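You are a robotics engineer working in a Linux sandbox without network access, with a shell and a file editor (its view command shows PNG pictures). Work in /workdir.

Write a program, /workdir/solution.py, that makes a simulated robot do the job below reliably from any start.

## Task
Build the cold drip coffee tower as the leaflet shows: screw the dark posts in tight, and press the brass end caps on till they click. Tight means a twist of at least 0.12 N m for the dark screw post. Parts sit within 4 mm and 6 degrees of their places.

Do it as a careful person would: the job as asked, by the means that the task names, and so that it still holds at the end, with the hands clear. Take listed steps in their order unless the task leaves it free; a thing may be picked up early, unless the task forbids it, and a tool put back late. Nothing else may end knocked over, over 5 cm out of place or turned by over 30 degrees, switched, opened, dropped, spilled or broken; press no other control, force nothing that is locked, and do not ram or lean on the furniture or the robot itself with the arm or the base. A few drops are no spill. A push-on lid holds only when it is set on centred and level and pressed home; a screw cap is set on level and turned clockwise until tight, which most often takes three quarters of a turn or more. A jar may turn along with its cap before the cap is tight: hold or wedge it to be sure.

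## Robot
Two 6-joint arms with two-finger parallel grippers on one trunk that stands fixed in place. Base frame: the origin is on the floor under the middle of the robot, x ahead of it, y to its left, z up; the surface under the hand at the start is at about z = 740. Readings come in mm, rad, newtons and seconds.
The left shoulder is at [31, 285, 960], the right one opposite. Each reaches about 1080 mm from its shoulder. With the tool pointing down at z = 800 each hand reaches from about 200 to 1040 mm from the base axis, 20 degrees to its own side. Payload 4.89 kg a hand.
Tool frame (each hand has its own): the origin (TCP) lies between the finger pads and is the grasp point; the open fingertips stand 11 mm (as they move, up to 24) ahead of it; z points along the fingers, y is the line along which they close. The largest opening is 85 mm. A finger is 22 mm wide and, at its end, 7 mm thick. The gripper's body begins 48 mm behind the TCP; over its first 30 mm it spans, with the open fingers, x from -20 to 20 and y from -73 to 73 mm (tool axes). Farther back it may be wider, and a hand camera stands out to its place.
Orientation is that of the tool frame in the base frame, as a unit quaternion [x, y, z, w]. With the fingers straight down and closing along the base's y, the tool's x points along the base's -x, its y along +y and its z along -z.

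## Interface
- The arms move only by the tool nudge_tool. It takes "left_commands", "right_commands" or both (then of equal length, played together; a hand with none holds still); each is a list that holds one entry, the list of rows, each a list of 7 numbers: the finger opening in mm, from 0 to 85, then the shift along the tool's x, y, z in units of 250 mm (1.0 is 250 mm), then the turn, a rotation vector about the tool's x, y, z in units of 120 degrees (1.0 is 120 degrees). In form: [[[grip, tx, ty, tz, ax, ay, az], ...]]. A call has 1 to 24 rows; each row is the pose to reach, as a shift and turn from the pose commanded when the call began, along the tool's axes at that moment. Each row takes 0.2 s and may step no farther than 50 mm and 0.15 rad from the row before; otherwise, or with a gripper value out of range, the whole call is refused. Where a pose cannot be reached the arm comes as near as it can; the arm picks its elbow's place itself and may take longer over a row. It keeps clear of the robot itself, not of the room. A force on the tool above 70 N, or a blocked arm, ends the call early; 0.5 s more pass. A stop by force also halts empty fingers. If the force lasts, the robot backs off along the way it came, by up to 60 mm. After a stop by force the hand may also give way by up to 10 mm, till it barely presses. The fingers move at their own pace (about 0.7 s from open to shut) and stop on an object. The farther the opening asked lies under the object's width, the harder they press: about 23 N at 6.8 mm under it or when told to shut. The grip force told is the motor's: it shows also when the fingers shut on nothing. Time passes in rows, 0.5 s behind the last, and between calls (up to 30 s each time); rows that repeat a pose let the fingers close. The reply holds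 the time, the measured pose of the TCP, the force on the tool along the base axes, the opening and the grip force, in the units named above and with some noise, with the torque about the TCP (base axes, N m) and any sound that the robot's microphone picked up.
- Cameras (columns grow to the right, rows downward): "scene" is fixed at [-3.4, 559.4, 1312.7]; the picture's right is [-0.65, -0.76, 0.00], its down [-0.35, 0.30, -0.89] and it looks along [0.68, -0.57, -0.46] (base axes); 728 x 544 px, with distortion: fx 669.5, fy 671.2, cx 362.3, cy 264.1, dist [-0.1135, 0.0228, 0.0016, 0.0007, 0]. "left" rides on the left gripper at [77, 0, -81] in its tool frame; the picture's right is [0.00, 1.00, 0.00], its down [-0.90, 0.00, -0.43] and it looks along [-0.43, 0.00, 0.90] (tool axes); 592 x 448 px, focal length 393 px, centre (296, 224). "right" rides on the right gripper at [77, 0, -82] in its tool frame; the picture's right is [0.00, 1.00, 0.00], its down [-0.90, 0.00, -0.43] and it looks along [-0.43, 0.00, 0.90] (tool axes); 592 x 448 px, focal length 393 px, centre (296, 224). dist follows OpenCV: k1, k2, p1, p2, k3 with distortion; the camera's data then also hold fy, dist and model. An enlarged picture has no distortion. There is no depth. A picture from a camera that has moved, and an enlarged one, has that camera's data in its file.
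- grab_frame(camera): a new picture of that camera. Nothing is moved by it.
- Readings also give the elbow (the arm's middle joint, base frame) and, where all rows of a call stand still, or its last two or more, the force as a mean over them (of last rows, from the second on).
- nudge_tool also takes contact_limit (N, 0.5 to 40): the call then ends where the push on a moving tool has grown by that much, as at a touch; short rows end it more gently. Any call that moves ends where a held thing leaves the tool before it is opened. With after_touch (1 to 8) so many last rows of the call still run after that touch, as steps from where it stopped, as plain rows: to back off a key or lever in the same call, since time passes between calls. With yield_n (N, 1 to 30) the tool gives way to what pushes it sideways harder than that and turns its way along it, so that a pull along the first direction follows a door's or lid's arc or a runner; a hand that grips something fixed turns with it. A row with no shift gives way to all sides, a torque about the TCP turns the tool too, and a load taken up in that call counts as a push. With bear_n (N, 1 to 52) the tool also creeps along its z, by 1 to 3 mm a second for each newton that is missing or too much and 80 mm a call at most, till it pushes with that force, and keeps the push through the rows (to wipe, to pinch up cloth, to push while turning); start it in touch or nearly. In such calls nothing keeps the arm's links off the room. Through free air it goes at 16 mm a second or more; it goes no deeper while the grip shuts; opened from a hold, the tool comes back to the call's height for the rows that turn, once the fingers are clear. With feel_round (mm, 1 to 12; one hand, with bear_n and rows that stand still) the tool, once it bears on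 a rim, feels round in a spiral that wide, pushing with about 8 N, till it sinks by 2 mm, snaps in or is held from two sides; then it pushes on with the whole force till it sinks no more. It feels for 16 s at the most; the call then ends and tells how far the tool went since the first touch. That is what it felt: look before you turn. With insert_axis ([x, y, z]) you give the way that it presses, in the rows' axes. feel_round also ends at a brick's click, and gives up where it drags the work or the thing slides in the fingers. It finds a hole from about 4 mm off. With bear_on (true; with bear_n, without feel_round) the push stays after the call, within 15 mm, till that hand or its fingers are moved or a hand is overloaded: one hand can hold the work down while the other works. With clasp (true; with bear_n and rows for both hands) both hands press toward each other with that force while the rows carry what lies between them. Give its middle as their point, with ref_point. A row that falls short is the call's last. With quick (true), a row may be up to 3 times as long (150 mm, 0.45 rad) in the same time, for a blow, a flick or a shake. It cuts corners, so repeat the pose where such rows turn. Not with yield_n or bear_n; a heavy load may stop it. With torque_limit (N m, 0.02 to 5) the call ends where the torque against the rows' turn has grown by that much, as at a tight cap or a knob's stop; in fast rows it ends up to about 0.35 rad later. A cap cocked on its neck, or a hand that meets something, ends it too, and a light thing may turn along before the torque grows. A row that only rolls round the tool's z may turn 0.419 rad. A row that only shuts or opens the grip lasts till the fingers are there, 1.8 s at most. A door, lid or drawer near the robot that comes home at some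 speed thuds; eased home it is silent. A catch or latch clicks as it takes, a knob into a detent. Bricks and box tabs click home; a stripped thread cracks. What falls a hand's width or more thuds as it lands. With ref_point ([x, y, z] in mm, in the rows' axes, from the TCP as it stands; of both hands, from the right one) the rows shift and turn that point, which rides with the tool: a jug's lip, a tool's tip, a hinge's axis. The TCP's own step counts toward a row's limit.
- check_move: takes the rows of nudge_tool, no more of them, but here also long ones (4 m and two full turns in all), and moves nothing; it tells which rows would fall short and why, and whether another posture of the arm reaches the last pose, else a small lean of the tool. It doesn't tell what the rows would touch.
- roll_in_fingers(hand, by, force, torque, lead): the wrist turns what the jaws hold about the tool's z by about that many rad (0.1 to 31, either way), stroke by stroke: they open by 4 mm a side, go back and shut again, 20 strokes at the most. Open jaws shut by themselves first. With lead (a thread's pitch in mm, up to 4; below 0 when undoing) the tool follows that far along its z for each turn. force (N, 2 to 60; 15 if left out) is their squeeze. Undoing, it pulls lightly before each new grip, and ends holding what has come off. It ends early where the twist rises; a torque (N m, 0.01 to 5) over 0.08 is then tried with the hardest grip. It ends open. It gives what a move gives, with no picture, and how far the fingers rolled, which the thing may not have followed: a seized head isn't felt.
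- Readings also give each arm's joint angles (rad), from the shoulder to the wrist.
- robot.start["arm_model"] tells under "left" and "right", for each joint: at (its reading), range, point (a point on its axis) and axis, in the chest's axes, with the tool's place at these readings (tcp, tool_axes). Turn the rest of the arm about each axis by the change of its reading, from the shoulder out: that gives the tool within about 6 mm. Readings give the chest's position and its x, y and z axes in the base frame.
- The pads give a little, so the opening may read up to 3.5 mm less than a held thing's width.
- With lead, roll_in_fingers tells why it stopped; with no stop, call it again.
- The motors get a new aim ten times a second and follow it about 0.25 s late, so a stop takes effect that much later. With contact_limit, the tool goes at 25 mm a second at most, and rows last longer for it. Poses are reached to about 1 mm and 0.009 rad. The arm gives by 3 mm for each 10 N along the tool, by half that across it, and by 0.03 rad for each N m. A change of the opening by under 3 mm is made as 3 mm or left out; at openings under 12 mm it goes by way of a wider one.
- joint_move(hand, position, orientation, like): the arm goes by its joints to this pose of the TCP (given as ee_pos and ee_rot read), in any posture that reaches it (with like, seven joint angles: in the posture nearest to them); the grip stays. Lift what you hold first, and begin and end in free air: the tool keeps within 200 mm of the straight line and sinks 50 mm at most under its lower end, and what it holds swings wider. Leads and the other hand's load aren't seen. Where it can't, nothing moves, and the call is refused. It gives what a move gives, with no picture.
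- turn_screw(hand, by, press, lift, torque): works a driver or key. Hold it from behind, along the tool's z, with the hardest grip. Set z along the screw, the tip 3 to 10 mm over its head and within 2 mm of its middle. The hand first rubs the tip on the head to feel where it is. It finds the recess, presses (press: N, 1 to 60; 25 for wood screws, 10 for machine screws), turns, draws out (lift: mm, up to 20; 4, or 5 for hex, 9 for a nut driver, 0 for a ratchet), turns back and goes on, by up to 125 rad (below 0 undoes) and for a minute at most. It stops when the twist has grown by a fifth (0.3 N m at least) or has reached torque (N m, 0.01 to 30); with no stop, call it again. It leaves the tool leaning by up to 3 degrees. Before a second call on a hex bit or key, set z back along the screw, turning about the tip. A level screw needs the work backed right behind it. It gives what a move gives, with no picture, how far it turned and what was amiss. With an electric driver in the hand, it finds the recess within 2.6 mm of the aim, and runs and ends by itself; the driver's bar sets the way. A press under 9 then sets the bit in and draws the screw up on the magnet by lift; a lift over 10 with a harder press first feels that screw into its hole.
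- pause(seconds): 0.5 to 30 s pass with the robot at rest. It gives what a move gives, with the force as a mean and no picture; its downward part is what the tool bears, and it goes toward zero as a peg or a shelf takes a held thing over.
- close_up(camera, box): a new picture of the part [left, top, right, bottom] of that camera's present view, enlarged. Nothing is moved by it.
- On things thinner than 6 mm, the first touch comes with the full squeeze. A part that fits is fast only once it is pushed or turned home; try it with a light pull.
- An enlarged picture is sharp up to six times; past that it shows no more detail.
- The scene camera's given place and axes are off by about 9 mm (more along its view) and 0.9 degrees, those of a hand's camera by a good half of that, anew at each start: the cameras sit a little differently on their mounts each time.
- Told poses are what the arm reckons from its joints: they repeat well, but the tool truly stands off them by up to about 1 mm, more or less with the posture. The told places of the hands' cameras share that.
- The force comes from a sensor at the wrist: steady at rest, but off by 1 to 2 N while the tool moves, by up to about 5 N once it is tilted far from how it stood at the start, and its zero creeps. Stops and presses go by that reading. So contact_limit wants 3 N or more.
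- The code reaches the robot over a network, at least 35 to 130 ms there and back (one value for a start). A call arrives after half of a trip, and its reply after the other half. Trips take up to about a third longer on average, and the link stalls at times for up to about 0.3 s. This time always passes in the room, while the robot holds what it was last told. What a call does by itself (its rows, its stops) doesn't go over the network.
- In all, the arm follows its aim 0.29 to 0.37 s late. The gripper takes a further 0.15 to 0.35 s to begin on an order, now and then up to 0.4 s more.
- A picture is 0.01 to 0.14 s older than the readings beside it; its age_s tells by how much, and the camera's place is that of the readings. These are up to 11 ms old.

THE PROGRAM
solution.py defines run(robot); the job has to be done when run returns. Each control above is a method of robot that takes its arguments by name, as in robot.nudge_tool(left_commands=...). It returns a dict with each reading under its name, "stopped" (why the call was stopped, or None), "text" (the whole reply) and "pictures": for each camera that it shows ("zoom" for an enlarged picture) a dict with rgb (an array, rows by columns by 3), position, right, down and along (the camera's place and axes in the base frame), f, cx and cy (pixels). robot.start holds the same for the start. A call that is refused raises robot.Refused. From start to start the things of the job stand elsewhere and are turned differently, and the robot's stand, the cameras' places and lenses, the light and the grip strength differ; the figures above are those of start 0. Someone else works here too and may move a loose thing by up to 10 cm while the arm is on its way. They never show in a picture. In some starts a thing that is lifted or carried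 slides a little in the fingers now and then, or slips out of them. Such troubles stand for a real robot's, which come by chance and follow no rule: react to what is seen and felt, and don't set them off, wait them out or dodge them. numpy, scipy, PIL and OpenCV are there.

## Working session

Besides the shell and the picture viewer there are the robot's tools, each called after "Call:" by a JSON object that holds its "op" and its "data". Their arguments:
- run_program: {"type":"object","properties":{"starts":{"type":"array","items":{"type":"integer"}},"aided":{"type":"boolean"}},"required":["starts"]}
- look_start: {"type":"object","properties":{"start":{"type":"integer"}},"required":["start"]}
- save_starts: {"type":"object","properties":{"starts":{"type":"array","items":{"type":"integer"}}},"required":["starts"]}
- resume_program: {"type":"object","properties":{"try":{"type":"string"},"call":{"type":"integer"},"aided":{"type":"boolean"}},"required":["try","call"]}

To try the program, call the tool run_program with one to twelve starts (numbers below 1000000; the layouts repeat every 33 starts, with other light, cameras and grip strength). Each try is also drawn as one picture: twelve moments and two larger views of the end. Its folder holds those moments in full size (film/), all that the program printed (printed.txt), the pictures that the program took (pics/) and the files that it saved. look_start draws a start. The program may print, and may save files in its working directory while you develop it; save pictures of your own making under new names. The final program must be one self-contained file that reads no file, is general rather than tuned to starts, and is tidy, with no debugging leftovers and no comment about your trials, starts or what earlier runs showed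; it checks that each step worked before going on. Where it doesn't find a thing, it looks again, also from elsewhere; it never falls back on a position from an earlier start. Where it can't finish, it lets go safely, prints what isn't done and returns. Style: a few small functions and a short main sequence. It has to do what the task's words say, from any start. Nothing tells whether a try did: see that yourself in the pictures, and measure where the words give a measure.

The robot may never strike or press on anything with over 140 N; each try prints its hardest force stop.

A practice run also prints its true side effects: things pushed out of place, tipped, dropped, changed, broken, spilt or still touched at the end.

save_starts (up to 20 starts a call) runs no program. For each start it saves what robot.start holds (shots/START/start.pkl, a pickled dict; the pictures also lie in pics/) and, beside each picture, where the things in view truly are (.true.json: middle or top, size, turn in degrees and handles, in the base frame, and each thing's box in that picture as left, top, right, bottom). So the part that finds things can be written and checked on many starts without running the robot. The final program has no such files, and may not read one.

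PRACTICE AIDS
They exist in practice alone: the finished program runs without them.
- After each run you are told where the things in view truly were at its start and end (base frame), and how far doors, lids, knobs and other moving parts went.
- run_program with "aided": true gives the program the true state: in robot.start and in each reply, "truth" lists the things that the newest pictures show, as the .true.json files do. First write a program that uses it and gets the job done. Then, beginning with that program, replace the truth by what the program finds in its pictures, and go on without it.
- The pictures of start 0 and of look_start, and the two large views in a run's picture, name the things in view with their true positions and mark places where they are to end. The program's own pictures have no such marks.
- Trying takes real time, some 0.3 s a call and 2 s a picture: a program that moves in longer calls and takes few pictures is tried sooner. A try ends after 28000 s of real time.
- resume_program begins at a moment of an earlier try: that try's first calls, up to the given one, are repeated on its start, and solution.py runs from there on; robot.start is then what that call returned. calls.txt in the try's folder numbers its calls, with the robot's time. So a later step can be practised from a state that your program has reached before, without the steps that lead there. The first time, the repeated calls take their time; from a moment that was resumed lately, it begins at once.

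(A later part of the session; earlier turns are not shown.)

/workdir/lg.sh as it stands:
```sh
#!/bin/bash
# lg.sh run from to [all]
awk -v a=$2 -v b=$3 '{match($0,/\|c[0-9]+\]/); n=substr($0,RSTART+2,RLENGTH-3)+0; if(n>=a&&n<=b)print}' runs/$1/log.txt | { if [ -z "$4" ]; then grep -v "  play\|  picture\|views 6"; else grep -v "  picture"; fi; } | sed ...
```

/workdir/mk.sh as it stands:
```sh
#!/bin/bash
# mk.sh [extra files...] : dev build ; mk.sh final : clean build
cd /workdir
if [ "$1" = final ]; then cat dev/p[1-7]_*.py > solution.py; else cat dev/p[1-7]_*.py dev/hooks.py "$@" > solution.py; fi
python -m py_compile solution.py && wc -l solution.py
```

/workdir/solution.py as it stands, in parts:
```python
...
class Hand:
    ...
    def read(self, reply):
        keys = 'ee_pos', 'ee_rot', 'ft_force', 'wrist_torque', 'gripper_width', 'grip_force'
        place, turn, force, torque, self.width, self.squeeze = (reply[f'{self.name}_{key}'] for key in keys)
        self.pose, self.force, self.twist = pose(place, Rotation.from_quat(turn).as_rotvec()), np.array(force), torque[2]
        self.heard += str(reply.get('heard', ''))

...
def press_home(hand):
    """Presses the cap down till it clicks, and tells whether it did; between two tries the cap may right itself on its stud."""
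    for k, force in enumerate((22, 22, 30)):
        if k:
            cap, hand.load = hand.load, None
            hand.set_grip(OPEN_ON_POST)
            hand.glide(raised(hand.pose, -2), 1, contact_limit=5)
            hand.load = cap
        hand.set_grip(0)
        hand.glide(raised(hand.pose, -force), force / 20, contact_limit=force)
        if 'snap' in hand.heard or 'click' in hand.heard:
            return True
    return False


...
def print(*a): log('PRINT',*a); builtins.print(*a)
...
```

Call:
{"op": "resume_program", "data": {"try": "032_start222", "call": 1042}}

```text
start 222: the program ran to its end; ended at 2715 s after 37 calls; force stops 0; side effects: none; picture: runs/033_start222/film.png
truly, at the start (base frame, mm): drip tower base middle [899.0, 48.0, 750.0], turned 178.0 degrees; pale long post middle [865.0, 335.0, 838.0], turned -89.0 degrees; pale long post middle [867.0, 279.0, 838.0], turned -89.0 degrees; pale long post middle [868.0, 223.0, 838.0], turned -89.0 degrees; pale long post middle [869.0, 167.0, 838.0], turned -89.0 degrees; tower plate middle [689.0, 221.0, 759.0], turned -95.0 degrees; tower plate middle [631.0, -255.0, 759.0], turned -83.0 degrees; coffee carafe middle [843.0, -490.0, 778.0], turned 2.0 degrees; glass funnel middle [630.0, -5.0, 783.0], turned 14.0 degrees; coffee basket middle [856.0, -121.0, 775.0], turned -101.0 degrees; drip screen middle [691.0, -88.0, 751.0], turned 7.0 degrees; water globe middle [784.0, -309.0, 811.0], turned -113.0 degrees; globe lid middle [725.0, -474.0, 757.0], turned -106.0 degrees; dark screw post middle [805.0, 333.0, 821.0], turned -89.0 degrees; brass end cap middle [622.0, 387.0, 752.0], turned -116.0 degrees; dark screw post middle [807.0, 277.0, 821.0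], turned -89.0 degrees
truly, at the end (base frame, mm): drip tower base middle [900.0, 47.0, 750.0], turned 173.0 degrees; pale long post middle [977.0, 83.0, 954.0], turned -83.0 degrees; pale long post middle [966.0, -7.0, 954.0], turned -99.0 degrees; pale long post middle [834.0, 102.0, 954.0], turned -98.0 degrees; pale long post middle [823.0, 12.0, 954.0], turned -67.0 degrees; tower plate middle [900.0, 48.0, 870.0], turned 173.0 degrees; tower plate middle [900.0, 47.0, 1015.0], turned -7.0 degrees; coffee carafe middle [900.0, 48.0, 794.0], turned 55.0 degrees; glass funnel middle [901.0, 49.0, 888.0], turned 22.0 degrees; coffee basket middle [901.0, 50.0, 914.0], turned -78.0 degrees; water globe middle [784.0, -309.0, 811.0], turned -113.0 degrees; globe lid middle [725.0, -474.0, 757.0], turned -106.0 degrees; dark screw post middle [834.0, 101.0, 821.0], turned -73.0 degrees; brass end cap middle [966.0, -7.0, 1033.0], turned -140.0 degrees; dark screw post middle [823.0, 12.0, 821.0], turned -112.0 degrees; brass end cap middle [568.0, 479.0, 752.0], turned -106.0 degrees
```

```bash
cd /workdir; ./lg.sh 033_start222 1042 1200 all | cut -c1-190
```

```text
c1044] inspect_load cap slid 0.0 nominal 
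c1044] follow base 11 0.73 moved [ 0.5 -0.6 0. ] [0. 0. 0.6] (900.7 48.0 740.0 y-6.7 t0.0) 
c1045] play r 3 (955.8 -9.6 1088.0 y23 t45) err [-0.1 0.1 -0. ] g19 w22.0 sq18 [0.4, -2.2, -0.7] tw 0.19 
c1046] play r 12 {'contact_limit': 6} (955.9 -9.3 1058.0 y23 t45) err [-0. 0.4 -0. ] g19 w22.0 sq18 [0.5, -2.1, -0.3] tw 0.22 
c1047] play r 15 {'contact_limit': 5} (955.2 -9.1 1054.6 y23 t45) err [-0.7 0.6 11.6] g19 w22.0 sq18 [0.2, -2.4, 1.9] tw 0.21 ose now lies on the row's line, as far along as t
c1047] lower high 1.6 
c1048] play r 1 (955.8 -9.7 1054.8 y23 t45) err [ 0.6 -0.6 0.2] g0 w22.0 sq37 [0.3, -1.9, 2.5] tw 0.2 
c1049] play r 23 {'contact_limit': 22} (956.1 -10.3 1051.6 y23 t46) err [ 0.3 -0.6 18.8] g0 w22.0 sq36 [1.0, -1.2, 2.2] tw 0.19 snap ose now lies on the row's line, as far alo
c1049] press_home True 
c1050] play r 1 (956.3 -9.8 1050.7 y23 t45) err [ 0.2 0.5 -0.9] g35 w35.6 sq0 [0.1, -1.9, -0.1] tw 0.15 
c1051] play r 11 {'contact_limit': 15} (910.6 -29.6 1100.1 y23 t45) err [-0.2 -0. -0. ] g35 w35.6 sq0 [0.5, -2.1, -0.4] tw 0.2 
c1052] follow base 11 0.73 moved [0.2 0.6 0. ] [ 0. 0. -1.] (900.9 48.7 740.0 y-7.7 t0.0) 
c1052] follow cap 1 0.84 moved [-0.3 -0.4 0. ] (966.8 -5.4 1021.0 y-6.7 t0.0) 
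c1052] CONFIRMED
c1052] best_plan cap cost 2.9 left w22 hc2.6 from (699.3 372.4 740.0 y0.0 t0.0) pick (696.5 371.6 770.7 y15 t15) lift 35 place (832.8 103.3 1051.7 y-8 t15) drop 35 stroke 0.0 
c1053] play r 18 (448.1 -448.2 1152.7 y-0 t0) err [-1.9 1.8 2.7] g35 w35.6 sq0 [0.9, 0.3, 0.8] tw -0.03 
c1054] play l 15 (758.0 47.2 1208.9 y0 t20) err [-0.1 0.2 -0.3] g36 w36.0 sq0 [0.1, 0.8, -0.6] tw -0.05 
c1055] follow base 11 0.79 moved [-0.3 0.7 0. ] [0. 0. 0.4] (900.7 49.4 740.0 y-7.3 t0.0) 
c1056] play l 1 (758.1 47.3 1209.7 y0 t20) err [0.1 0.1 0.8] g35 w36.0 sq0 [0.3, 0.9, 0.1] tw -0.04 
c1057] play l 14 (688.0 335.8 876.3 y13 t16) err [1. 1. 0.6] g35 w36.0 sq0 [1.7, 0.9, -0.7] tw 0.0 
c1058] play l 12 {'contact_limit': 12} (678.8 367.1 838.2 y15 t15) err [-0.2 0.1 -0.1] g35 w36.0 sq0 [0.8, 1.6, 0.3] tw -0.03 
c1059] follow cap 1 0.83 moved [-0.1 -0.4 0. ] (699.1 371.9 740.0 y0.0 t0.0) 
c1060] play l 7 {'contact_limit': 12} (685.3 368.2 813.8 y15 t15) err [ 0.2 0. -0.3] g35 w36.0 sq0 [1.6, 1.3, 0.2] tw -0.02 
c1061] play l 14 {'contact_limit': 8} (696.1 370.8 771.3 y15 t15) err [-0.3 -0.4 0.6] g35 w36.0 sq0 [1.2, 1.3, -0.2] tw -0.01 
c1062] play l 1 (696.1 370.8 771.5 y15 t15) err [0. 0. 0.2] g19 w22.9 sq18 [0.8, 1.2, 2.5] tw -0.01 
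c1064] play l 8 (696.3 371.1 806.0 y15 t15) err [ 0.2 0.3 -0.5] g19 w22.9 sq18 [1.4, 0.6, -1.1] tw -0.03 
c1065] play l 5 (695.9 370.9 836.3 y15 t15) err [-0.4 -0.2 0.3] g19 w22.9 sq18 [1.0, 0.7, -0.8] tw -0.03 
c1066] play l 15 (778.2 209.3 834.9 y-8 t15) err [-0.1 -0.9 -1.1] g19 w22.9 sq17 [1.1, 2.1, -1.0] tw -0.09 
c1067] play l 20 (777.9 211.2 1087.4 y-8 t15) err [-0.4 1. 0.7] g19 w22.9 sq17 [0.8, 1.1, -1.3] tw -0.06 
c1068] play l 11 (833.4 103.5 1086.8 y-8 t16) err [0.6 0.2 0.1] g19 w22.9 sq18 [0.5, 1.3, -0.5] tw -0.05 
c1069] inspect_load cap slid 0.0 nominal 
c1069] follow base 11 0.76 moved [ 0. -0.1 0. ] [0. 0. 0.1] (900.7 49.2 740.0 y-7.2 t0.0) 
c1070] play l 3 (831.7 102.8 1086.5 y-8 t15) err [-0.4 -0.5 -0.2] g19 w22.9 sq17 [1.0, 1.4, -1.0] tw -0.06 
c1071] play l 3 (832.2 103.7 1086.4 y-8 t15) err [ 0.1 0.4 -0.3] g19 w22.9 sq17 [0.3, 1.1, -0.8] tw -0.04 
c1072] play l 12 {'contact_limit': 6} (832.1 102.9 1057.0 y-7 t15) err [ 0. -0.4 0.3] g19 w22.9 sq18 [1.2, 1.2, 0.1] tw -0.05 
c1073] play l 15 {'contact_limit': 5} (832.2 103.1 1053.0 y-7 t15) err [ 0.1 -0.2 11.3] g19 w22.9 sq17 [0.1, 1.0, 0.0] tw -0.04 ose now lies on the row's line, as far along as
c1073] lower high 1.3 
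c1074] play l 1 (832.2 103.2 1053.0 y-7 t15) err [0. 0.1 0. ] g0 w22.9 sq36 [0.3, 0.9, -0.9] tw -0.04 
c1075] play l 23 {'contact_limit': 22} (832.1 102.5 1048.9 y-7 t16) err [-0.1 -0.7 17.9] g0 w22.9 sq36 [1.1, 0.3, 0.9] tw -0.03 snap ose now lies on the row's line, as far alo
c1075] press_home True 
c1076] play l 1 (832.7 103.2 1048.9 y-7 t15) err [0.6 0.7 0. ] g36 w35.6 sq0 [0.5, 1.2, 0.4] tw -0.03 
c1077] play l 11 {'contact_limit': 15} (814.6 105.1 1116.7 y-7 t15) err [-0.3 -0.4 0.1] g36 w35.6 sq0 [0.8, 0.9, -1.0] tw -0.05 
c1078] follow base 11 0.78 moved [-0.1 0.2 0. ] [ 0. 0. -0.1] (900.6 49.4 740.0 y-7.3 t0.0) 
c1078] follow cap 1 0.79 moved [-0.8 0.4 0. ] (834.1 103.3 1021.0 y-7.2 t0.0) 
c1078] install DONE cap (834.8 103.2 1021.0 y-7.3 t0.0) 2.7s
c1078] peak MB 118
```

```bash
cd /workdir; sed -i 's/enumerate((22, 22, 30))/enumerate((5, 22, 30))/' solution.py; grep -c "(5, 22, 30)" solution.py
```

```text
1
```

Call:
{"op": "resume_program", "data": {"try": "032_start222", "call": 1042}}

```text
start 222: the program ran to its end; ended at 2733 s after 46 calls; force stops 0; side effects: none; picture: runs/034_start222/film.png
truly, at the start (base frame, mm): drip tower base middle [899.0, 48.0, 750.0], turned 178.0 degrees; pale long post middle [865.0, 335.0, 838.0], turned -89.0 degrees; pale long post middle [867.0, 279.0, 838.0], turned -89.0 degrees; pale long post middle [868.0, 223.0, 838.0], turned -89.0 degrees; pale long post middle [869.0, 167.0, 838.0], turned -89.0 degrees; tower plate middle [689.0, 221.0, 759.0], turned -95.0 degrees; tower plate middle [631.0, -255.0, 759.0], turned -83.0 degrees; coffee carafe middle [843.0, -490.0, 778.0], turned 2.0 degrees; glass funnel middle [630.0, -5.0, 783.0], turned 14.0 degrees; coffee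 basket middle [856.0, -121.0, 775.0], turned -101.0 degrees; drip screen middle [691.0, -88.0, 751.0], turned 7.0 degrees; water globe middle [784.0, -309.0, 811.0], turned -113.0 degrees; globe lid middle [725.0, -474.0, 757.0], turned -106.0 degrees; dark screw post middle [805.0, 333.0, 821.0], turned -89.0 degrees; brass end cap middle [622.0, 387.0, 752.0], turned -116.0 degrees; dark screw post middle [807.0, 277.0, 821.0], turned -89.0 degrees
truly, at the end (base frame, mm): drip tower base middle [900.0, 47.0, 750.0], turned 173.0 degrees; pale long post middle [977.0, 83.0, 954.0], turned -83.0 degrees; pale long post middle [966.0, -6.0, 954.0], turned -99.0 degrees; pale long post middle [834.0, 101.0, 954.0], turned -98.0 degrees; pale long post middle [823.0, 12.0, 954.0], turned -67.0 degrees; tower plate middle [900.0, 48.0, 870.0], turned 173.0 degrees; tower plate middle [900.0, 48.0, 1015.0], turned -8.0 degrees; coffee carafe middle [900.0, 48.0, 794.0], turned 55.0 degrees; glass funnel middle [901.0, 49.0, 888.0], turned 22.0 degrees; coffee basket middle [901.0, 50.0, 914.0], turned -78.0 degrees; water globe middle [784.0, -309.0, 811.0], turned -113.0 degrees; globe lid middle [725.0, -474.0, 757.0], turned -106.0 degrees; dark screw post middle [834.0, 101.0, 821.0], turned -73.0 degrees; brass end cap middle [966.0, -6.0, 1033.0], turned -140.0 degrees; dark screw post middle [823.0, 12.0, 821.0], turned -112.0 degrees; brass end cap middle [568.0, 479.0, 752.0], turned -106.0 degrees
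```

```bash
cd /workdir; ./lg.sh 034_start222 1042 1200 all | cut -c1-150 | grep -A9 "lower high"
```

```text
c1049] lower high 1.4 
c1050] play r 1 (955.5 -9.5 1054.3 y23 t45) err [-0.2 0. -0.1] g0 w22.0 sq37 [0.4, -1.6, 2.5] tw 0.17 
c1051] play r 23 {'contact_limit': 5} (955.4 -9.3 1054.2 y23 t46) err [-0.1 0.2 4.9] g0 w22.0 sq36 [0.6, -2.0, 2.4] tw 0.22 ose now lies on the row's 
c1052] play r 1 (955.8 -9.8 1053.4 y23 t46) err [ 0.4 -0.5 -0.8] g33 w33.5 sq0 [-0.1, -2.2, -0.1] tw 0.18 
c1053] play r 5 {'contact_limit': 5} (955.7 -9.8 1051.7 y23 t46) err [-0.1 0. 0.3] g33 w33.5 sq0 [0.3, -2.4, -0.1] tw 0.23 
c1054] play r 1 (955.7 -9.8 1051.8 y23 t46) err [0. 0. 0.1] g0 w22.0 sq38 [-0.1, -2.4, 0.0] tw 0.22 
c1055] play r 23 {'contact_limit': 22} (955.2 -10.1 1050.5 y23 t46) err [-0.5 -0.3 20.7] g0 w22.0 sq38 [0.5, -1.9, 2.7] tw 0.19 snap ose now lies on t
c1055] press_home True 
c1056] play r 1 (955.2 -10.1 1049.5 y23 t46) err [ 0. 0. -1.] g35 w35.6 sq0 [-0.2, -2.3, -0.3] tw 0.2 
c1057] play r 11 {'contact_limit': 15} (908.8 -30.0 1098.0 y23 t46) err [-0.4 -0.2 -0.4] g35 w35.6 sq0 [0.3, -2.1, -0.1] tw 0.19 
--
c1078] lower high 0.6 
c1079] play l 1 (832.5 102.8 1052.4 y-8 t15) err [-0.1 0. 0.1] g0 w22.9 sq36 [0.6, 1.1, -0.2] tw -0.05 
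c1080] play l 23 {'contact_limit': 5} (831.6 102.7 1052.4 y-8 t15) err [-0.9 -0.1 5. ] g0 w22.9 sq36 [0.7, 0.9, 0.9] tw -0.05 ose now lies on the row'
c1081] play l 1 (831.6 102.6 1052.3 y-8 t15) err [ 0. -0.1 -0.1] g33 w32.9 sq0 [0.4, 1.1, -0.4] tw -0.04 snap 
c1082] play l 5 {'contact_limit': 5} (831.4 103.1 1050.5 y-8 t15) err [-0.2 0.5 0.2] g33 w32.9 sq0 [-0.1, 0.7, -0.2] tw -0.02 
c1083] play l 1 (831.4 103.1 1050.6 y-8 t15) err [0. 0. 0.1] g0 w22.9 sq38 [0.1, 0.5, 0.0] tw -0.02 
c1084] play l 23 {'contact_limit': 22} (831.6 103.1 1046.1 y-8 t16) err [ 0.2 0. 17.5] g0 w22.3 sq38 [1.2, 0.3, 2.5] tw -0.04 ose now lies on the row'
c1084] press_home True 
c1085] play l 1 (831.5 103.0 1045.1 y-8 t15) err [-0.1 -0.1 -1. ] g35 w35.6 sq0 [1.2, 1.1, -0.8] tw -0.04 
c1086] play l 11 {'contact_limit': 15} (814.4 105.7 1113.1 y-8 t15) err [ 0.8 -0.2 0.4] g35 w35.6 sq0 [0.8, 0.9, -0.9] tw -0.05 
```

```bash
cd /workdir; cat dev/p1_geometry.py dev/p2_kinds.py
```

```text
"""Builds the cold drip coffee tower of the leaflet with two arms and their hand cameras.

Lengths are in mm and angles in rad. A pose is a 4 x 4 matrix in the robot's base frame.
A part's own frame has its origin under the middle of the part and z up along its axis.
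"""
from collections import Counter, namedtuple
from copy import copy
from functools import cached_property, lru_cache
from itertools import product

import cv2
import numpy as np
from scipy import ndimage
from scipy.spatial.transform import Rotation

DEG = np.pi / 180
UP = np.array([0.0, 0.0, 1.0])
TABLE = 740.0


# ---------------------------------------------------------------- poses

def pose(shift=(0, 0, 0), turn=(0, 0, 0)):
    """The pose with that origin and that rotation vector."""
    T = np.eye(4)
    T[:3, :3] = cv2.Rodrigues(np.array(turn, float))[0]
    T[:3, 3] = shift
    return T


def upright(x, y, z, yaw=0.0):
    return pose((x, y, z), (0, 0, yaw))


def inv(T):
    return np.linalg.inv(T)


def apply(T, points):
    return np.asarray(points, float) @ T[:3, :3].T + T[:3, 3]


def moved(T, shift):
    """The pose T shifted along the base axes."""
    return pose(shift) @ T


def turn_of(T):
    return Rotation.from_matrix(T[:3, :3]).as_rotvec()


def yaw_of(T):
    return np.arctan2(T[1, 0], T[0, 0])


def tilt_of(T):
    return np.arccos(np.clip(T[2, 2], -1, 1))


def norm(v):
    return np.linalg.norm(v, axis=-1)


def unit(v):
    return v / np.maximum(norm(v), 1e-9)[..., None]


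def wrap(angle, period=2 * np.pi):
    return (angle + period / 2) % period - period / 2

# ---------------------------------------------------------------- the kit

def ring(x, y, z, radius, count):
    """Points on a level circle and their tangents."""
    a = (np.arange(count) + 0.5) * 2 * np.pi / count
    return np.c_[x + radius * np.cos(a), y + radius * np.sin(a), z + 0 * a], np.c_[-np.sin(a), np.cos(a), 0 * a]


def line(start, end, step):
    """Points on a straight line and their tangents."""
    count = int(norm(end - start) / step) + 1
    t = (np.arange(count)[:, None] + 0.5) / count
    return start + t * (end - start), np.tile(unit(end - start), (count, 1))


def stack(curves):
    return [np.concatenate(column) for column in zip(*curves)]


class Round:
    """A turned part, given by (radius, height) pairs from its foot to its top.

    bands: the heights between which it may be gripped. hollow: radius and depth of its mouth.
    tilts: the angles in degrees at which it comes to rest when it has fallen over.
    mirror: the height up to which it mirrors the table and so has no colour of its own.
    pin: the height from which it is a brass pin.
    """

    def __init__(self, name, colours, profile, bands, tilts, hollow=None, mirror=-np.inf, pin=np.inf):
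        self.name, self.colours, self.bands, self.hollow, self.mirror, self.pin = name, colours, bands, hollow, mirror, pin
        self.rests, self.tilts = [(0, TABLE)], [0, *tilts]
        self.r, self.z = np.array(profile, float).T
        self.height = self.z[-1]
        self.middle = UP * self.height / 2
        self.size = np.hypot(self.r.max(), self.height / 2)
        self.levels = np.unique(np.r_[self.z[1:] - 0.02, self.z[:-1] + 0.02, np.arange(0.5, self.height, 2)])
        self.end_for_end = pose(2 * UP * np.average(np.arange(self.height), weights=self.radius_at(np.arange(self.height)) ** 4), (0, np.pi, 0))
        self.hull = stack([ring(0, 0, z, r, 16) for r, z in profile])[0]
        self.skin = stack([ring(0, 0, z, self.radius_at(z), 12) for z in self.levels])[0]
        slopes = np.arctan2(np.diff(np.r_[0, self.z, self.height]), np.diff(np.r_[0, self.r, 0]))
        self.creases = self.z[abs(np.diff(slopes)) > 32 * DEG]

    def yaws(self, tilt):
        return np.arange(0, 360, 360 if tilt % 180 == 0 else 15) * DEG

    def radius_at(self, z):
        return np.interp(z, self.z + 1e-6 * np.arange(len(self.z)), self.r, left=0, right=0)

    def gap(self, points):
        """Distance from points in the part's frame to the part."""
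        r, z = np.hypot(points[..., 0], points[..., 1]), points[..., 2]
        best = np.full(r.shape, np.inf)
        for r0, z0, r1, z1 in zip(np.r_[0, self.r], np.r_[0, self.z], np.r_[self.r, 0], np.r_[self.z, self.height]):
            t = np.clip(((r - r0) * (r1 - r0) + (z - z0) * (z1 - z0)) / ((r1 - r0) ** 2 + (z1 - z0) ** 2), 0, 1)
            best = np.minimum(best, (r - r0 - t * (r1 - r0)) ** 2 + (z - z0 - t * (z1 - z0)) ** 2)
        gap = np.sqrt(best) * np.where(r < self.radius_at(z), -1, 1)
        if self.hollow:
            to_wall = np.hypot(self.hollow[0] - r, np.maximum(z - self.height, 0))
            gap = np.where(r < self.hollow[0], np.maximum(gap, np.minimum(to_wall, z - self.height + self.hollow[1])), gap)
        return gap

    def balls(self):
        """Balls (x, y, z, radius) that fill out the part's skin."""
        balls = []
        for z in np.linspace(4, self.height - 4, int(self.height / 11) + 2):
            r = self.radius_at(np.array([z - 3, z, z + 3])).max()
            size = min(r if r < 12 else 6, z, self.height - z)
            points = ring(0, 0, z, r - size, 1 if r == size else int(4 + r / 4))[0]
            balls.append(np.c_[points, np.full(len(points), size)])
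        return np.vstack(balls)

    def cuts(self, points, eye):
        """For the sight lines to these points: whether the part lies before the point, and anywhere on the line."""
        way = points - eye
        t = (self.levels - eye[2]) / np.where(abs(way[:, 2:]) < 1e-6, 1e-6, way[:, 2:])
        t = np.c_[t, -(way[:, :2] @ eye[:2]) / np.maximum(norm(way[:, :2]) ** 2, 1e-9)]
        x, y, z = (eye[k] + t * way[:, k:k + 1] for k in range(3))
        r = np.hypot(x, y)
        hit = r < self.radius_at(z) - 0.25
        solid = (r > self.hollow[0] + 0.25) | (z < self.height - self.hollow[1] - 0.25) if self.hollow else True
        return (hit & solid & (t < 1)).any(1), hit.any(1)

    def hides(self, points, eye):
        return self.cuts(points, eye)[0] & (self.colours[0] != 'glass')

    def edges(self, eye):
        """The edges seen from eye: points, tangents, and which of them belong to the outline."""
        mouth = [(self.hollow[0], self.height)] if self.hollow else []
        curves = [ring(0, 0, z, r, int(10 + 1.3 * r)) for r, z in [*zip(self.r, self.z), *mouth]]
        away, bearing = max(norm(eye[:2]), 1e-6), np.arctan2(eye[1], eye[0])
        for r0, z0, r1, z1 in zip(self.r, self.z, self.r[1:], self.z[1:]):
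            cosine = (r0 + (r1 - r0) * (eye[2] - z0) / (z1 - z0)) / away if z1 - z0 > 1 else 2
            for a in bearing + np.arccos(cosine) * np.array([-1, 1]) if abs(cosine) < 1 else ():
                curves.append(line(*np.array([[r * np.cos(a), r * np.sin(a), z] for r, z in ((r0, z0), (r1, z1))]), 4))
        points, tangents = stack(curves)
        hidden, inner = self.cuts(points, eye)
        if self.colours[0] == 'glass':
            seen = ~inner | (points[:, 2] == self.height)
        else:
            seen = ~hidden & (~inner | np.isin(points[:, 2], self.creases))
        return points[seen], tangents[seen], (~inner & (points[:, 2] > self.mirror))[seen]


class Slab:
    """A board with round holes (x, y, radius) in its top; through is the radius of an open hole in its middle."""

    def __init__(self, name, colours, box, holes=(), through=0, rest=(0, TABLE)):
        self.name, self.colours, self.holes, self.through = name, colours, holes, through
        self.rests, self.tilts, self.mirror, self.pin = [rest], [rest[0]], -np.inf, np.inf
        self.half, self.height = np.array(box) / 2, box[2]
        self.middle = UP * self.height / 2
        self.size = norm(self.half)
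        self.hull = np.vstack([self.corners(0), self.corners(self.height)])

    def yaws(self, tilt):
        return np.arange(-90, 90, 6) * DEG if abs(tilt) < 45 else [0.0]

    def corners(self, z, inset=0.0):
        a, b = self.half[:2] - inset
        return np.array([[a, b, z], [-a, b, z], [-a, -b, z], [a, -b, z]])

    def border(self, z, inset, step):
        corners = self.corners(z, inset)
        return stack([line(p, q, step) for p, q in zip(corners, np.roll(corners, -1, 0))])

    def gap(self, points):
        q = abs(points - self.middle) - self.half
        gap = norm(np.maximum(q, 0)) + np.minimum(q.max(-1), 0)
        inside = self.through - norm(points[..., :2])
        return np.where(inside > 0, np.hypot(inside, np.maximum(q[..., 2], 0)), gap)

    def balls(self):
        points = np.vstack([self.corners(5, 4), self.border(5, 5, 14)[0], self.border(5, 28, 18)[0]])
        return np.c_[points, np.full(len(points), 5.0)]

    def hides(self, points, eye):
        hidden = np.zeros(len(points), bool)
        for z in (0.5, self.height - 0.5):
            t = (z - eye[2]) / (points[:, 2:] - eye[2] + 1e-9)
            hidden |= (t[:, 0] > 0) & (t[:, 0] < 0.998) & (self.gap(eye + t * (points - eye)) < 0)
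        return hidden

    def edges(self, eye):
        rim = self.border(self.height, 0, 9)
        points, tangents = stack([rim] + [ring(x, y, self.height, r, int(10 + 0.9 * r)) for x, y, r in self.holes])
        return points, tangents, np.arange(len(points)) < len(rim[0])


CORNERS = np.array([[72, 45], [-72, 45], [-72, -45], [72, -45]], float)

BASE = Slab('base', ('dark',), (190, 130, 20), [(0, 0, 33.3)] + [(x, y, r) for x, y in CORNERS for r in (4.2, 7.5)])
PLATE = Slab('plate', ('dark',), (184, 124, 10), [(0, 0, 21.9)] + [(x, y, 5.6) for x, y in CORNERS], 22, (0, TABLE + 14))
BATTEN = Slab('batten', ('pale',), (12, 120, 14))
RACK = Slab('rack', ('pale', 'dark'), (236, 116, 20))
STAND = Slab('stand', ('pale',), (184, 92, 46), [(-44, 0, 22), (44, 0, 22)])
LEAFLET = Slab('leaflet', ('white',), (297, 420, 4), rest=(-60, TABLE))

DARK_POST = Round('dark post', ('dark', 'brass'), [
    (3, 0), (4, 2), (4, 8), (11, 8), (11, 112), (10, 113), (4.9, 113), (4.9, 134), (3, 138)], [(50, 113), (8, 55)], [90], pin=113)
PALE_POST = Round('pale post', ('pale', 'brass'), [
    (11, 0), (11, 136), (4.9, 136), (4.9, 153), (3, 157)], [(70, 136), (0, 75)], [90], pin=136)
CARAFE = Round('carafe', ('glass', 'haze'), [
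    (27.5, 0), (31.8, 4), (31.8, 46), (24.5, 63.5), (26.2, 76)], [(4, 47)], [90, 101, 180])
FUNNEL = Round('funnel', ('glass', 'haze'), [
    (4.3, 0), (5, 9), (16, 17), (20.7, 22), (20.7, 30), (28, 30), (28, 86)], [(30, 86)], [53, 92, 180], (26, 52))
BASKET = Round('basket', ('steel', 'coffee', 'haze'), [(20, 0), (23.8, 4), (24, 70)], [(4, 70)], [90, 180], (22, 10), 54)
SCREEN = Round('screen', ('brass',), [(19, 0), (20, 1), (20, 3), (6, 3), (6, 23)], [(3, 23), (0, 3)], [125, 180])
CAP = Round('cap', ('brass',), [
    (10.1, 0), (10.1, 12), (11.2, 16), (11.2, 18.6), (9.9, 20.8), (6, 24), (0.5, 25)], [(0, 21)], [86, 146, 180])
GLOBE = Round('globe', ('glass', 'haze'), [
    (3, 0), (3, 6), (7, 6), (7, 20), (21, 28), (21, 38), (27, 38), (34.7, 52), (38.6, 60), (41, 75), (39.5, 89),
    (34.8, 101), (26.7, 111), (27, 126)], [(110, 126), (28, 38), (6, 20)], [59, 85, 109, 180], (24.5, 20))
LID = Round('lid', ('pale',), [
    (21.3, 0), (23, 2), (23, 8), (29, 8), (29, 13.5), (7.8, 15), (7.8, 24), (11, 28.5), (9.7, 35)],
    [(24, 35), (8, 14)], [137, 180])

# Points on the coffee in the basket, and points on its steel bottom.
COFFEE, BASKET_BOTTOM = (stack([ring(0, 0, z, radius, 20) for radius in (6, 14)])[0] for z in (60.5, -0.5))

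# Where brass begins (1) or ends (-1) along a post: the height, and the radii of the edges that may bound it in a picture.
SEAMS = {
    DARK_POST: [(1, 113, (4.9, 10.5)), (-1, 138, (3, -3))],
    PALE_POST: [(-1, 14, (11,)), (1, 135, (4.9, 10.5)), (-1, 157, (3, -3))],
}

# What is on the table, in the order in which it is looked for.
BOARDS = [PLATE, PLATE, BASE]
KIT = BOARDS + [LEAFLET, RACK] + 4 * [DARK_POST, PALE_POST] + [STAND, BASKET, CARAFE, GLOBE, FUNNEL, LID, SCREEN] + 4 * [CAP]

# The places on a holder where a part may stand, in the holder's frame.
PEGS = [(x, y) for x in (-84, -28, 28, 84) for y in (-30, 30)]
PERCHES = {
    (DARK_POST, RACK): [(x, y, 12) for x, y in PEGS], (PALE_POST, RACK): [(x, y, 20) for x, y in PEGS],
    (GLOBE, STAND): [(-44, 0, 8), (44, 0, 8)], (FUNNEL, STAND): [(-44, 0, 18), (44, 0, 18)],
    (FUNNEL, BASE): [(0, 0, 16)], (PLATE, BATTEN): [(50, 0, 14)],
}

# The leaflet's steps: the part, where it goes on the base, and the height of its foot above the base's.
MIDDLE = [(0, 0)]
STEPS = [
    (DARK_POST, CORNERS, 12), (CARAFE, MIDDLE, 16), (PLATE, MIDDLE, 125), (FUNNEL, MIDDLE, 105),
    (BASKET, MIDDLE, 139), (SCREEN, MIDDLE, 199), (PALE_POST, CORNERS, 135), (PLATE, MIDDLE, 271),
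    (CAP, CORNERS, 281), (GLOBE, MIDDLE, 240), (LID, MIDDLE, 358),
]
PARTS = [step[0] for step in STEPS]
CARRIERS = {BASKET: FUNNEL, SCREEN: BASKET, LID: GLOBE}     # parts that go into the mouth of another


class Thing:
    """Something in the room: its kind and where it was last seen. What is doubted has to be found anew."""

    def __init__(self, kind, where):
        self.kind, self.pose, self.doubted = kind, where, False

    @property
    def middle(self):
        return apply(self.pose, self.kind.middle)

    def gap(self, points):
        return self.kind.gap(apply(inv(self.pose), points))

    def balls(self):
        balls = self.kind.balls()
        return np.c_[apply(self.pose, balls[:, :3]), balls[:, 3]]

    def edges(self, eye):
        """Points, tangents, a point just inside each, and which belong to the outline."""
        points, tangents, outline = self.kind.edges(apply(inv(self.pose), eye))
        inside = points * [0, 0, 0.96] + 0.04 * self.kind.middle
        return apply(self.pose, points), tangents @ self.pose[:3, :3].T, apply(self.pose, inside), outline

    def hides(self, points, eye):
        """Which of the points it hides from eye."""
        near = norm(np.cross(unit(points - eye), self.middle - eye)) < self.kind.size
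        if near.any():
            back = inv(self.pose)
            near[near] = self.kind.hides(apply(back, points[near]), apply(back, eye))
        return near


def resting(kind, x, y, level, tilt=0.0, yaw=0.0):
    """The pose with the part's middle over (x, y), its top leaning towards yaw and its lowest point on that level."""
    T = upright(0, 0, 0, yaw) @ pose(turn=(0, tilt, 0))
    return moved(T, [*([x, y] - apply(T, kind.middle)[:2]), level - apply(T, kind.hull)[:, 2].min()])
```

```bash
cd /workdir; cat dev/p3_vision.py; ./mk.sh final; python - <<'E'
import ast,re,collections
s=open('/workdir/solution.py').read(); t=ast.parse(s)
names=collections.Counter(re.findall(r'[A-Za-z_]\w*',s))
defs=set()
for n in ast.walk(t):
    if isinstance(n,(ast.FunctionDef,ast.ClassDef)): defs.add(n.name)
    if isinstance(n,ast.Name) and isinstance(n.ctx,ast.Store): defs.add(n.id)
    if isinstance(n,ast.Attribute) and isinstance(n.ctx,ast.Store): defs.add(n.attr)
    if isinstance(n,ast.alias): defs.add(n.asname or n.name)
    if isinstance(n,ast.arg): defs.add(n.arg)
print([d for d in defs if names[d]<2])
print(collections.Counter(len(l)//10*10 for l in s.split('\n') if len(l)>=120))
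print(sorted(((n.end_lineno-n.lineno+1,n.name) for n in ast.walk(t) if isinstance(n,ast.FunctionDef)),reverse=True)[:12])
E
```

```text
# ---------------------------------------------------------------- pictures

def ramp(x, low, high):
    return np.clip((x - low) / (high - low), 0, 1)


# How much a pixel looks like each material. u, v and l are the logs of its red over green,
# its blue over green and its brightness, each less that of the table.
COLOURS = {
    'table': lambda u, v, l: ramp(np.hypot(u, v), 0.055, 0.03),
    'glass': lambda u, v, l: ramp(v - u, 0.02, 0.05) * ramp(u, 0.09, 0.05) * ramp(l, -0.9, -0.6),
    'haze': lambda u, v, l: ramp(u, 0.24, 0.18) * ramp(v, 0.01, 0.04) * ramp(abs(l + 0.45), 0.35, 0.25),     # glass before wood
    'dark': lambda u, v, l: ramp(u, 0.22, 0.32) * ramp(l, -0.3, -0.48) * ramp(v, -0.5, -0.38),
    'pale': lambda u, v, l: ramp(u, 0.17, 0.26) * ramp(l, -0.65, -0.45) * ramp(v, -0.5, -0.38) * ramp(v, -0.1, -0.17),
    'brass': lambda u, v, l: ramp(v, -0.3, -0.45),
    'coffee': lambda u, v, l: ramp(u, 0.18, 0.28) * ramp(v, -0.1, -0.05) * ramp(l, -0.6, -0.8),
    'steel': lambda u, v, l: ramp(u, 0.02, 0.05) * ramp(u, 0.3, 0.22) * ramp(v, 0.0, 0.03),
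    'white': lambda u, v, l: ramp(u, 0.06, 0.1) * ramp(u, 0.3, 0.22) * ramp(v, -0.04, 0.0) * ramp(l, -0.4, -0.2),
}


def sample(image, pixels):
    pixels = np.clip(pixels, -9000, 9000).astype(np.float32)
    return cv2.remap(image, pixels[..., 0], pixels[..., 1], cv2.INTER_LINEAR)


def camera_pose(picture):
    axes = np.c_[picture['right'], picture['down'], picture['along']]
    return pose(picture['position'], Rotation.from_matrix(axes).as_rotvec())


class View:
    """One picture of a hand's camera."""

    def __init__(self, hand, picture):
        self.hand, self.width, self.told = hand, hand.width, camera_pose(picture)
        self.tool = self.told @ inv(hand.mount)
        self.f, self.centre = picture['f'], np.array([picture['cx'], picture['cy']]) - 0.5
        rgb = cv2.GaussianBlur(picture['rgb'].astype(np.float32), (0, 0), 1.0)
        self.vivid = np.int16(8 * (2 * rgb - rgb.mean(2, keepdims=True)))     # in eighths of a level
        red, green, blue = cv2.split(np.log(rgb + 6))
        self.chroma = np.dstack([cv2.blur(red - green, (3, 3)), cv2.blur(blue - green, (3, 3)), green]).astype(np.float16)
        self.maps = {}

    @property
    def pose(self):
        return self.told @ self.hand.mount_error

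    def pixels(self, points):
        points = apply(inv(self.pose), points)
        return self.centre + self.f * points[..., :2] / np.maximum(points[..., 2:], 1.0)

    def shows(self, pixels, margin):
        return ((pixels > margin) & (pixels < np.array(self.chroma.shape[1::-1]) - 1 - margin)).all(-1)

    def cover(self, shapes, margin=1):
        """1 where the picture shows any of these convex shapes, each given by its corners."""
        mask = np.zeros(self.chroma.shape[:2], np.float32)
        for corners in shapes:
            if apply(inv(self.pose), corners)[:, 2].max() > 1:
                hull = cv2.convexHull(np.clip(self.pixels(corners), -30000, 30000).astype(np.int32))
                cv2.fillConvexPoly(mask, hull, 1)
        return cv2.dilate(mask, np.ones((2 * margin + 1,) * 2))

    def clear(self):
        """1 where the picture is not covered by the hand's own fingers."""
        if 'clear' not in self.maps:
            y, tip = self.width / 2, finger_tip(self.width)
            boxes = (((-12, 12), (y - 1, y + 14), (tip + 1, -40)), ((-19, 19), (y - 2, y + 34), (tip - 34, -60)))
            self.maps['clear'] = 1 - self.cover(apply(self.tool, [(a, side * b, c) for a in xs for b in ys for c in zs])
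                                                for xs, ys, zs in boxes for side in (-1, 1))
        return self.maps['clear']

    def sees(self, points, screens):
        """Which of the points are in the picture, with no finger and none of these things before them."""
        at, eye = self.pixels(points), self.pose[:3, 3]
        seen = self.shows(at, 4) & (sample(self.clear(), at[None])[0] > 0.5)
        for screen in screens:
            if seen.any():
                seen[seen] = ~screen.hides(points[seen], eye)
        return seen

    def colour(self, names):
        """From 0 to 1, how much each pixel looks like one of these materials."""
        if names not in self.maps:
            u, v, l = cv2.split(self.chroma - np.float32(self.hand.table_tint))
            table = l[np.hypot(u, v) < 0.03]
            l = l - (np.percentile(table, 60) if table.size > 3000 else 0)
            self.maps[names] = np.uint8(255 * np.max([COLOURS[name](u, v, l) for name in names], 0) * self.clear())
        return self.maps[names] / np.float32(255)


def table_tint(views):
    """The table's colour as one camera sees it: the commonest in the middle of the workplace."""
    middle = [(x, y, TABLE) for x in (560, 1000) for y in (-500, 500)]
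    seen = np.vstack([v.chroma[v.cover([middle]) * v.clear() > 0] for v in views]).astype(np.float32)
    count, *bins = np.histogram2d(*seen[:, :2].T, 150, [(-1.5, 1.5)] * 2)
    peak = np.unravel_index(ndimage.gaussian_filter(count, 0.7).argmax(), count.shape)
    tint = np.array([b[i] + 0.01 for b, i in zip(bins, peak)])
    for _ in range(3):
        tint = np.median(seen[norm(seen[:, :2] - tint[:2]) < 0.04], 0)
    return tint


# ---------------------------------------------------------------- fitting edges to pictures

class Edges:
    """A thing's edges in one picture, and what the picture shows across each of them."""

    def __init__(self, thing, view, screens):
        self.view, self.colours = view, thing.kind.colours
        points, tangents, inside, outline = thing.edges(view.pose[:3, 3])
        seen = view.sees(points, [screen for screen in screens if screen is not thing])
        self.points, self.at, self.outline = points[seen], view.pixels(points[seen]), outline[seen]
        self.on_pin = apply(inv(thing.pose), self.points)[:, 2:] > thing.kind.pin + 1
        self.along = unit(view.pixels(self.points + 0.1 * tangents[seen]) - self.at)
        self.normal = self.along[:, ::-1] * [1, -1]
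        self.normal *= np.where(self.shift(inside[seen]) > 0, -1, 1)[:, None]
        self.gradient = np.stack([10 * self.shift(self.points + step) for step in np.eye(3) / 10], 1)

    def shift(self, points):
        """How far outward the edges would lie, in pixels, if they were at these points."""
        return ((self.view.pixels(points) - self.at) * self.normal).sum(1)

    def slopes(self, pivot):
        """How far they move outward with a shift along each base axis, and a turn about each through the pivot."""
        return np.c_[self.gradient, np.cross(self.points - pivot, self.gradient)]

    def across(self, image, offsets):
        line = self.at[:, None] + offsets[..., None] * self.normal[:, None]
        return sum(sample(image, line + k * self.along[:, None]) for k in (-1.5, 0, 1.5)) / 3

    def steps(self, offsets, view=None):
        """The strength of the picture's edge at each offset."""
        vivid = (view or self.view).vivid
        return norm(self.across(vivid, offsets + 1) - self.across(vivid, offsets - 1)) / 8

    def pattern(self, view, points):
        """What that picture shows across the edges, were they at these points."""
        g = self.steps(self.shift(points)[:, None] + np.arange(-8.0, 9), view)
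        g = g / (g + 12)
        return g - g.mean(1, keepdims=True)

    def telling(self, values, thing):
        """The mean of a value over those edges that show a move along the thing's axis."""
        weights = ramp(abs(self.gradient @ thing.pose[:3, 2]), 0.3, 1.2)
        return values @ weights / (weights.sum() + 5)

    def nearest(self, window):
        """The offset of the best edge within the window, and whether there is one."""
        offsets = np.arange(-window - 1, window + 1.1, 0.5)
        g = self.steps(offsets)
        peaks = (g[:, 1:-1] >= g[:, 2:]) & (g[:, 1:-1] >= g[:, :-2])
        i = 1 + np.argmax(peaks * np.sqrt(g[:, 1:-1]) * np.exp(-(offsets[1:-1] / window) ** 2), 1)
        a, b, c = (g[np.arange(len(i)), i + k] for k in (-1, 0, 1))
        between_samples = np.clip((a - c) / (2 * (a - 2 * b + c) - 1e-6), -0.5, 0.5)
        return offsets[i] + 0.5 * between_samples, (b > 3.5) & (b >= np.maximum(a, c))

    def own_colour(self, offsets):
        """How much of the thing's colour the picture has at each offset."""
        colour = self.across(self.view.colour(self.colours), offsets)
        return np.where(self.on_pin, self.across(self.view.colour(('brass',)), offsets), colour) if self.on_pin.any() else colour

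    def contrast(self, offsets):
        """How much more of it lies inside the outline than outside, were that at each offset."""
        depth = 1 + 1.5 * norm(self.gradient)[:, None]
        return (self.own_colour(offsets - depth) - self.own_colour(offsets + depth)) * self.outline[:, None]

    def evidence(self, offsets):
        g = self.steps(offsets)
        return g / (g + 12) + 0.7 * self.contrast(offsets)


def edges_in(group, views, screens):
    edges = [Edges(thing, view, screens) for thing in group for view in views]
    return [e for e in edges if len(e.points) > 5]


def displace(group, pivot, motion):
    """Shifts the things and turns them about the pivot, both along the base axes."""
    for thing in group:
        thing.pose = pose(pivot + motion[:3], motion[3:]) @ pose(-pivot) @ thing.pose


def sliding(reach, turn=0.0, rise=0.0):
    """The motions left to a thing that rests on something level."""
    motions = np.diag([reach, reach, rise, 0, 0, turn])
    return motions[norm(motions) > 0]


def scan(group, views, screens, freedom, pivot, count=15):
    """Tries every mix of the motions in freedom; moves the group by the one that agrees best, and gives its score."""
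    mixes = np.stack(np.meshgrid(*[np.linspace(-1, 1, count)] * len(freedom)), -1).reshape(-1, len(freedom))
    total, points = np.zeros(len(mixes)), 10
    for e in edges_in(group, views, screens):
        slope = e.slopes(pivot) @ freedom.T
        span = int(min(abs(slope).sum(1).max(), 250)) + 2
        evidence = e.evidence(np.arange(-span, span + 1.0))
        evidence = ndimage.maximum_filter1d(evidence, 1 + 2 * int(np.median(norm(slope)) / count), 1)
        index = np.clip(np.rint(mixes @ slope.T).astype(int) + span, 0, 2 * span)
        total += evidence[np.arange(len(slope)), index].sum(1)
        points += len(slope)
    scores = total / points - 0.01 * norm(mixes) ** 2
    displace(group, pivot, mixes[scores.argmax()] @ freedom)
    return scores.max()


def robust_step(slope, miss, so_far, softness):
    """The least-squares step that ignores stray edges and, weakly, keeps each unknown near its first guess."""
    step, trust = np.zeros(slope.shape[1]), 10.0
    for _ in range(6):
        weighted = slope.T / (1 + ((miss - slope @ step) / softness) ** 2)
        step = np.linalg.solve(weighted @ slope + trust * np.eye(len(step)), weighted @ miss - trust * so_far)
    return step


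def refine(group, views, screens, freedom, pivot):
    """Moves the group onto the nearest edges."""
    mix = np.zeros(len(freedom))
    for window in (4, 3, 2):
        edges = edges_in(group, views, screens)
        if not edges:
            break
        miss, found = stack([e.nearest(window) for e in edges])
        slope = np.vstack([e.slopes(pivot) for e in edges]) @ freedom.T
        step = robust_step(slope[found], miss[found], mix, window / 3)
        mix += step
        displace(group, pivot, step @ freedom)


def fit(group, views, screens, freedom, pivot=None):
    pivot = group[0].middle if pivot is None else pivot
    scan(group, views, screens, freedom[:3], pivot)
    refine(group, views, screens, freedom, pivot)


def calibrate(hand, views, boards, screens):
    """Finds how the hand's camera truly sits on its mount, from boards seen in several pictures."""
    sizes, freedom = np.diag([8, 8, 8, DEG, DEG, DEG]), sliding(30, 10 * DEG)
    unknowns = np.zeros(6 + 3 * len(boards))
    for window in (0, 0, 6, 4, 3, 2, 2):
        rows, misses = [], []
        for k, board in enumerate(boards):
            for e in edges_in([board], views, screens):
                if window:
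                    miss, found = e.nearest(window)
                else:
                    copy = Thing(board.kind, board.pose)
                    scan([copy], [e.view], [], sliding(16, rise=20), copy.middle, 17)
                    miss, found = e.shift(e.points + copy.middle - board.middle), np.full(len(e.at), len(e.at) > 80)
                row, camera = np.zeros((len(miss), len(unknowns))), e.view.pose
                row[:, :6] = -e.slopes(camera[:3, 3]) @ np.kron(np.eye(2), camera[:3, :3]) @ sizes
                row[:, 6 + 3 * k:9 + 3 * k] = e.slopes(board.middle) @ freedom.T
                rows.append(row[found])
                misses.append(miss[found])
        if not rows:
            return
        step = robust_step(np.vstack(rows), np.concatenate(misses), unknowns, (window or 9) / 3)
        unknowns += step
        hand.mount_error = hand.mount_error @ pose(*np.split(sizes @ step[:6], 2))
        for board, mix in zip(boards, step[6:].reshape(-1, 3)):
            displace([board], board.middle, mix @ freedom)
    for view in views:
        view.maps.clear()
1971 solution.py
[]
Counter({120: 38, 130: 14, 140: 1})
[(29, 'likely_places'), (28, 'calibrate'), (26, 'screw_tight'), (26, 'fit_in'), (24, 'first_survey'), (24, 'build'), (23, 'arm_posture'), (21, 'round_holds'), (20, 'slide_of'), (19, 'recheck'), (19, 'install'), (19, 'easiest')]
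```

```bash
cd /workdir; awk 'length>=128 {print FILENAME":"FNR": "$0}' dev/p[1-7]_*.py
```

```text
dev/p2_kinds.py:38:         self.end_for_end = pose(2 * UP * np.average(np.arange(self.height), weights=self.radius_at(np.arange(self.height)) ** 4), (0, np.pi, 0))
dev/p2_kinds.py:160:     (3, 0), (4, 2), (4, 8), (11, 8), (11, 112), (10, 113), (4.9, 113), (4.9, 134), (3, 138)], [(50, 113), (8, 55)], [90], pin=113)
dev/p3_vision.py:14:     'haze': lambda u, v, l: ramp(u, 0.24, 0.18) * ramp(v, 0.01, 0.04) * ramp(abs(l + 0.45), 0.35, 0.25),     # glass before wood
dev/p3_vision.py:164:         return np.where(self.on_pin, self.across(self.view.colour(('brass',)), offsets), colour) if self.on_pin.any() else colour
dev/p4_search.py:120:     """1 for each point of the basket's coffee that the picture shows; -1 where it should but doesn't, or shows it on the bottom."""
dev/p4_search.py:170:         level = [moved(T, UP * 10) for T in hints] + likely_places(kind, views, table, known, [(0, TABLE + z) for z in (15, 35)], 5)
dev/p4_search.py:229:         fits = [alone(kind, T) for kind in dict.fromkeys(wanted) for T in likely_places(kind, views, table, boards, kind.rests, 12)]
dev/p5_arm.py:55:     lift = np.arcsin((wrist[:, 2] - root[2]) / span) + np.arccos(np.clip((425 ** 2 + span ** 2 - 392 ** 2) / (850 * span), -1, 1))
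dev/p6_plan.py:84:     legs = [np.linspace(a, b, 2 + int(norm((b - a) * [1, 1, 1, 150, 200, 200]) / 14))[1:] for a, b in zip(waypoints, waypoints[1:])]
dev/p6_plan.py:105:             yield [start, np.r_[start[:2], z, start[3:]], np.r_[near, z, (start if late else goal)[3:]], np.r_[near, goal[2:]], goal]
dev/p6_plan.py:330:     laden.width, laden.pose, laden.load = plan.hold.width, raised(plan.pick, plan.lift), Thing(plan.thing.kind, inv(plan.hold.tool))
dev/p6_plan.py:332:     return route(room, coming, backed(plan.pick)) and route(others, laden, raised(plan.place, plan.drop)) and route(others, leaving, home)
dev/p6_plan.py:371:     turns = tool_pose(np.array([[0, 0, 0, yaw * DEG, tilt * DEG, 0] for yaw in range(-180, 180, 30) for tilt in (0, 15, 30, 45)]))
dev/p7_task.py:90:     room.things += [Thing(BATTEN, plate.pose @ side @ pose((-50, 0, -14))) for plate in room.of_kind(PLATE) for side in SPINS[::12]]
dev/p7_task.py:120:             gone = not is_captive(room, thing) and thing.kind.colours[0] != 'glass' and match([thing], near, room.things) < SEEN / 2
dev/p7_task.py:186:         return sum(as_before) + 0.15 * sum(as_shaped) + 0.02 * seams_shown(part, view) - 2e-5 * abs(slip[0]) - 0.02 * abs(slip[1])
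dev/p7_task.py:234: SIDESTEPS = [(0, 0), (0, 0), (2, 0), (-2, 0), (0, 2), (0, -2), (4, 0), (-4, 0), *product((2.5, -2.5), repeat=2), (6, 0), (-6, 0)]
dev/p7_task.py:356:     """Presses the cap down till it clicks, and tells whether it did; between two tries the cap may right itself on its stud."""
dev/p7_task.py:464:     spots = np.array([(x, y, TABLE + 45) for x in np.arange(room.table[:, 0].min() + 70, 850, 30) for y in range(-480, 481, 30)])
dev/p7_task.py:542:     return off_base(room, thing) <= 0 or not (thing.kind is PALE_POST or best_plan(later, grips(later, thing), room.goal(empty[turn])))
```

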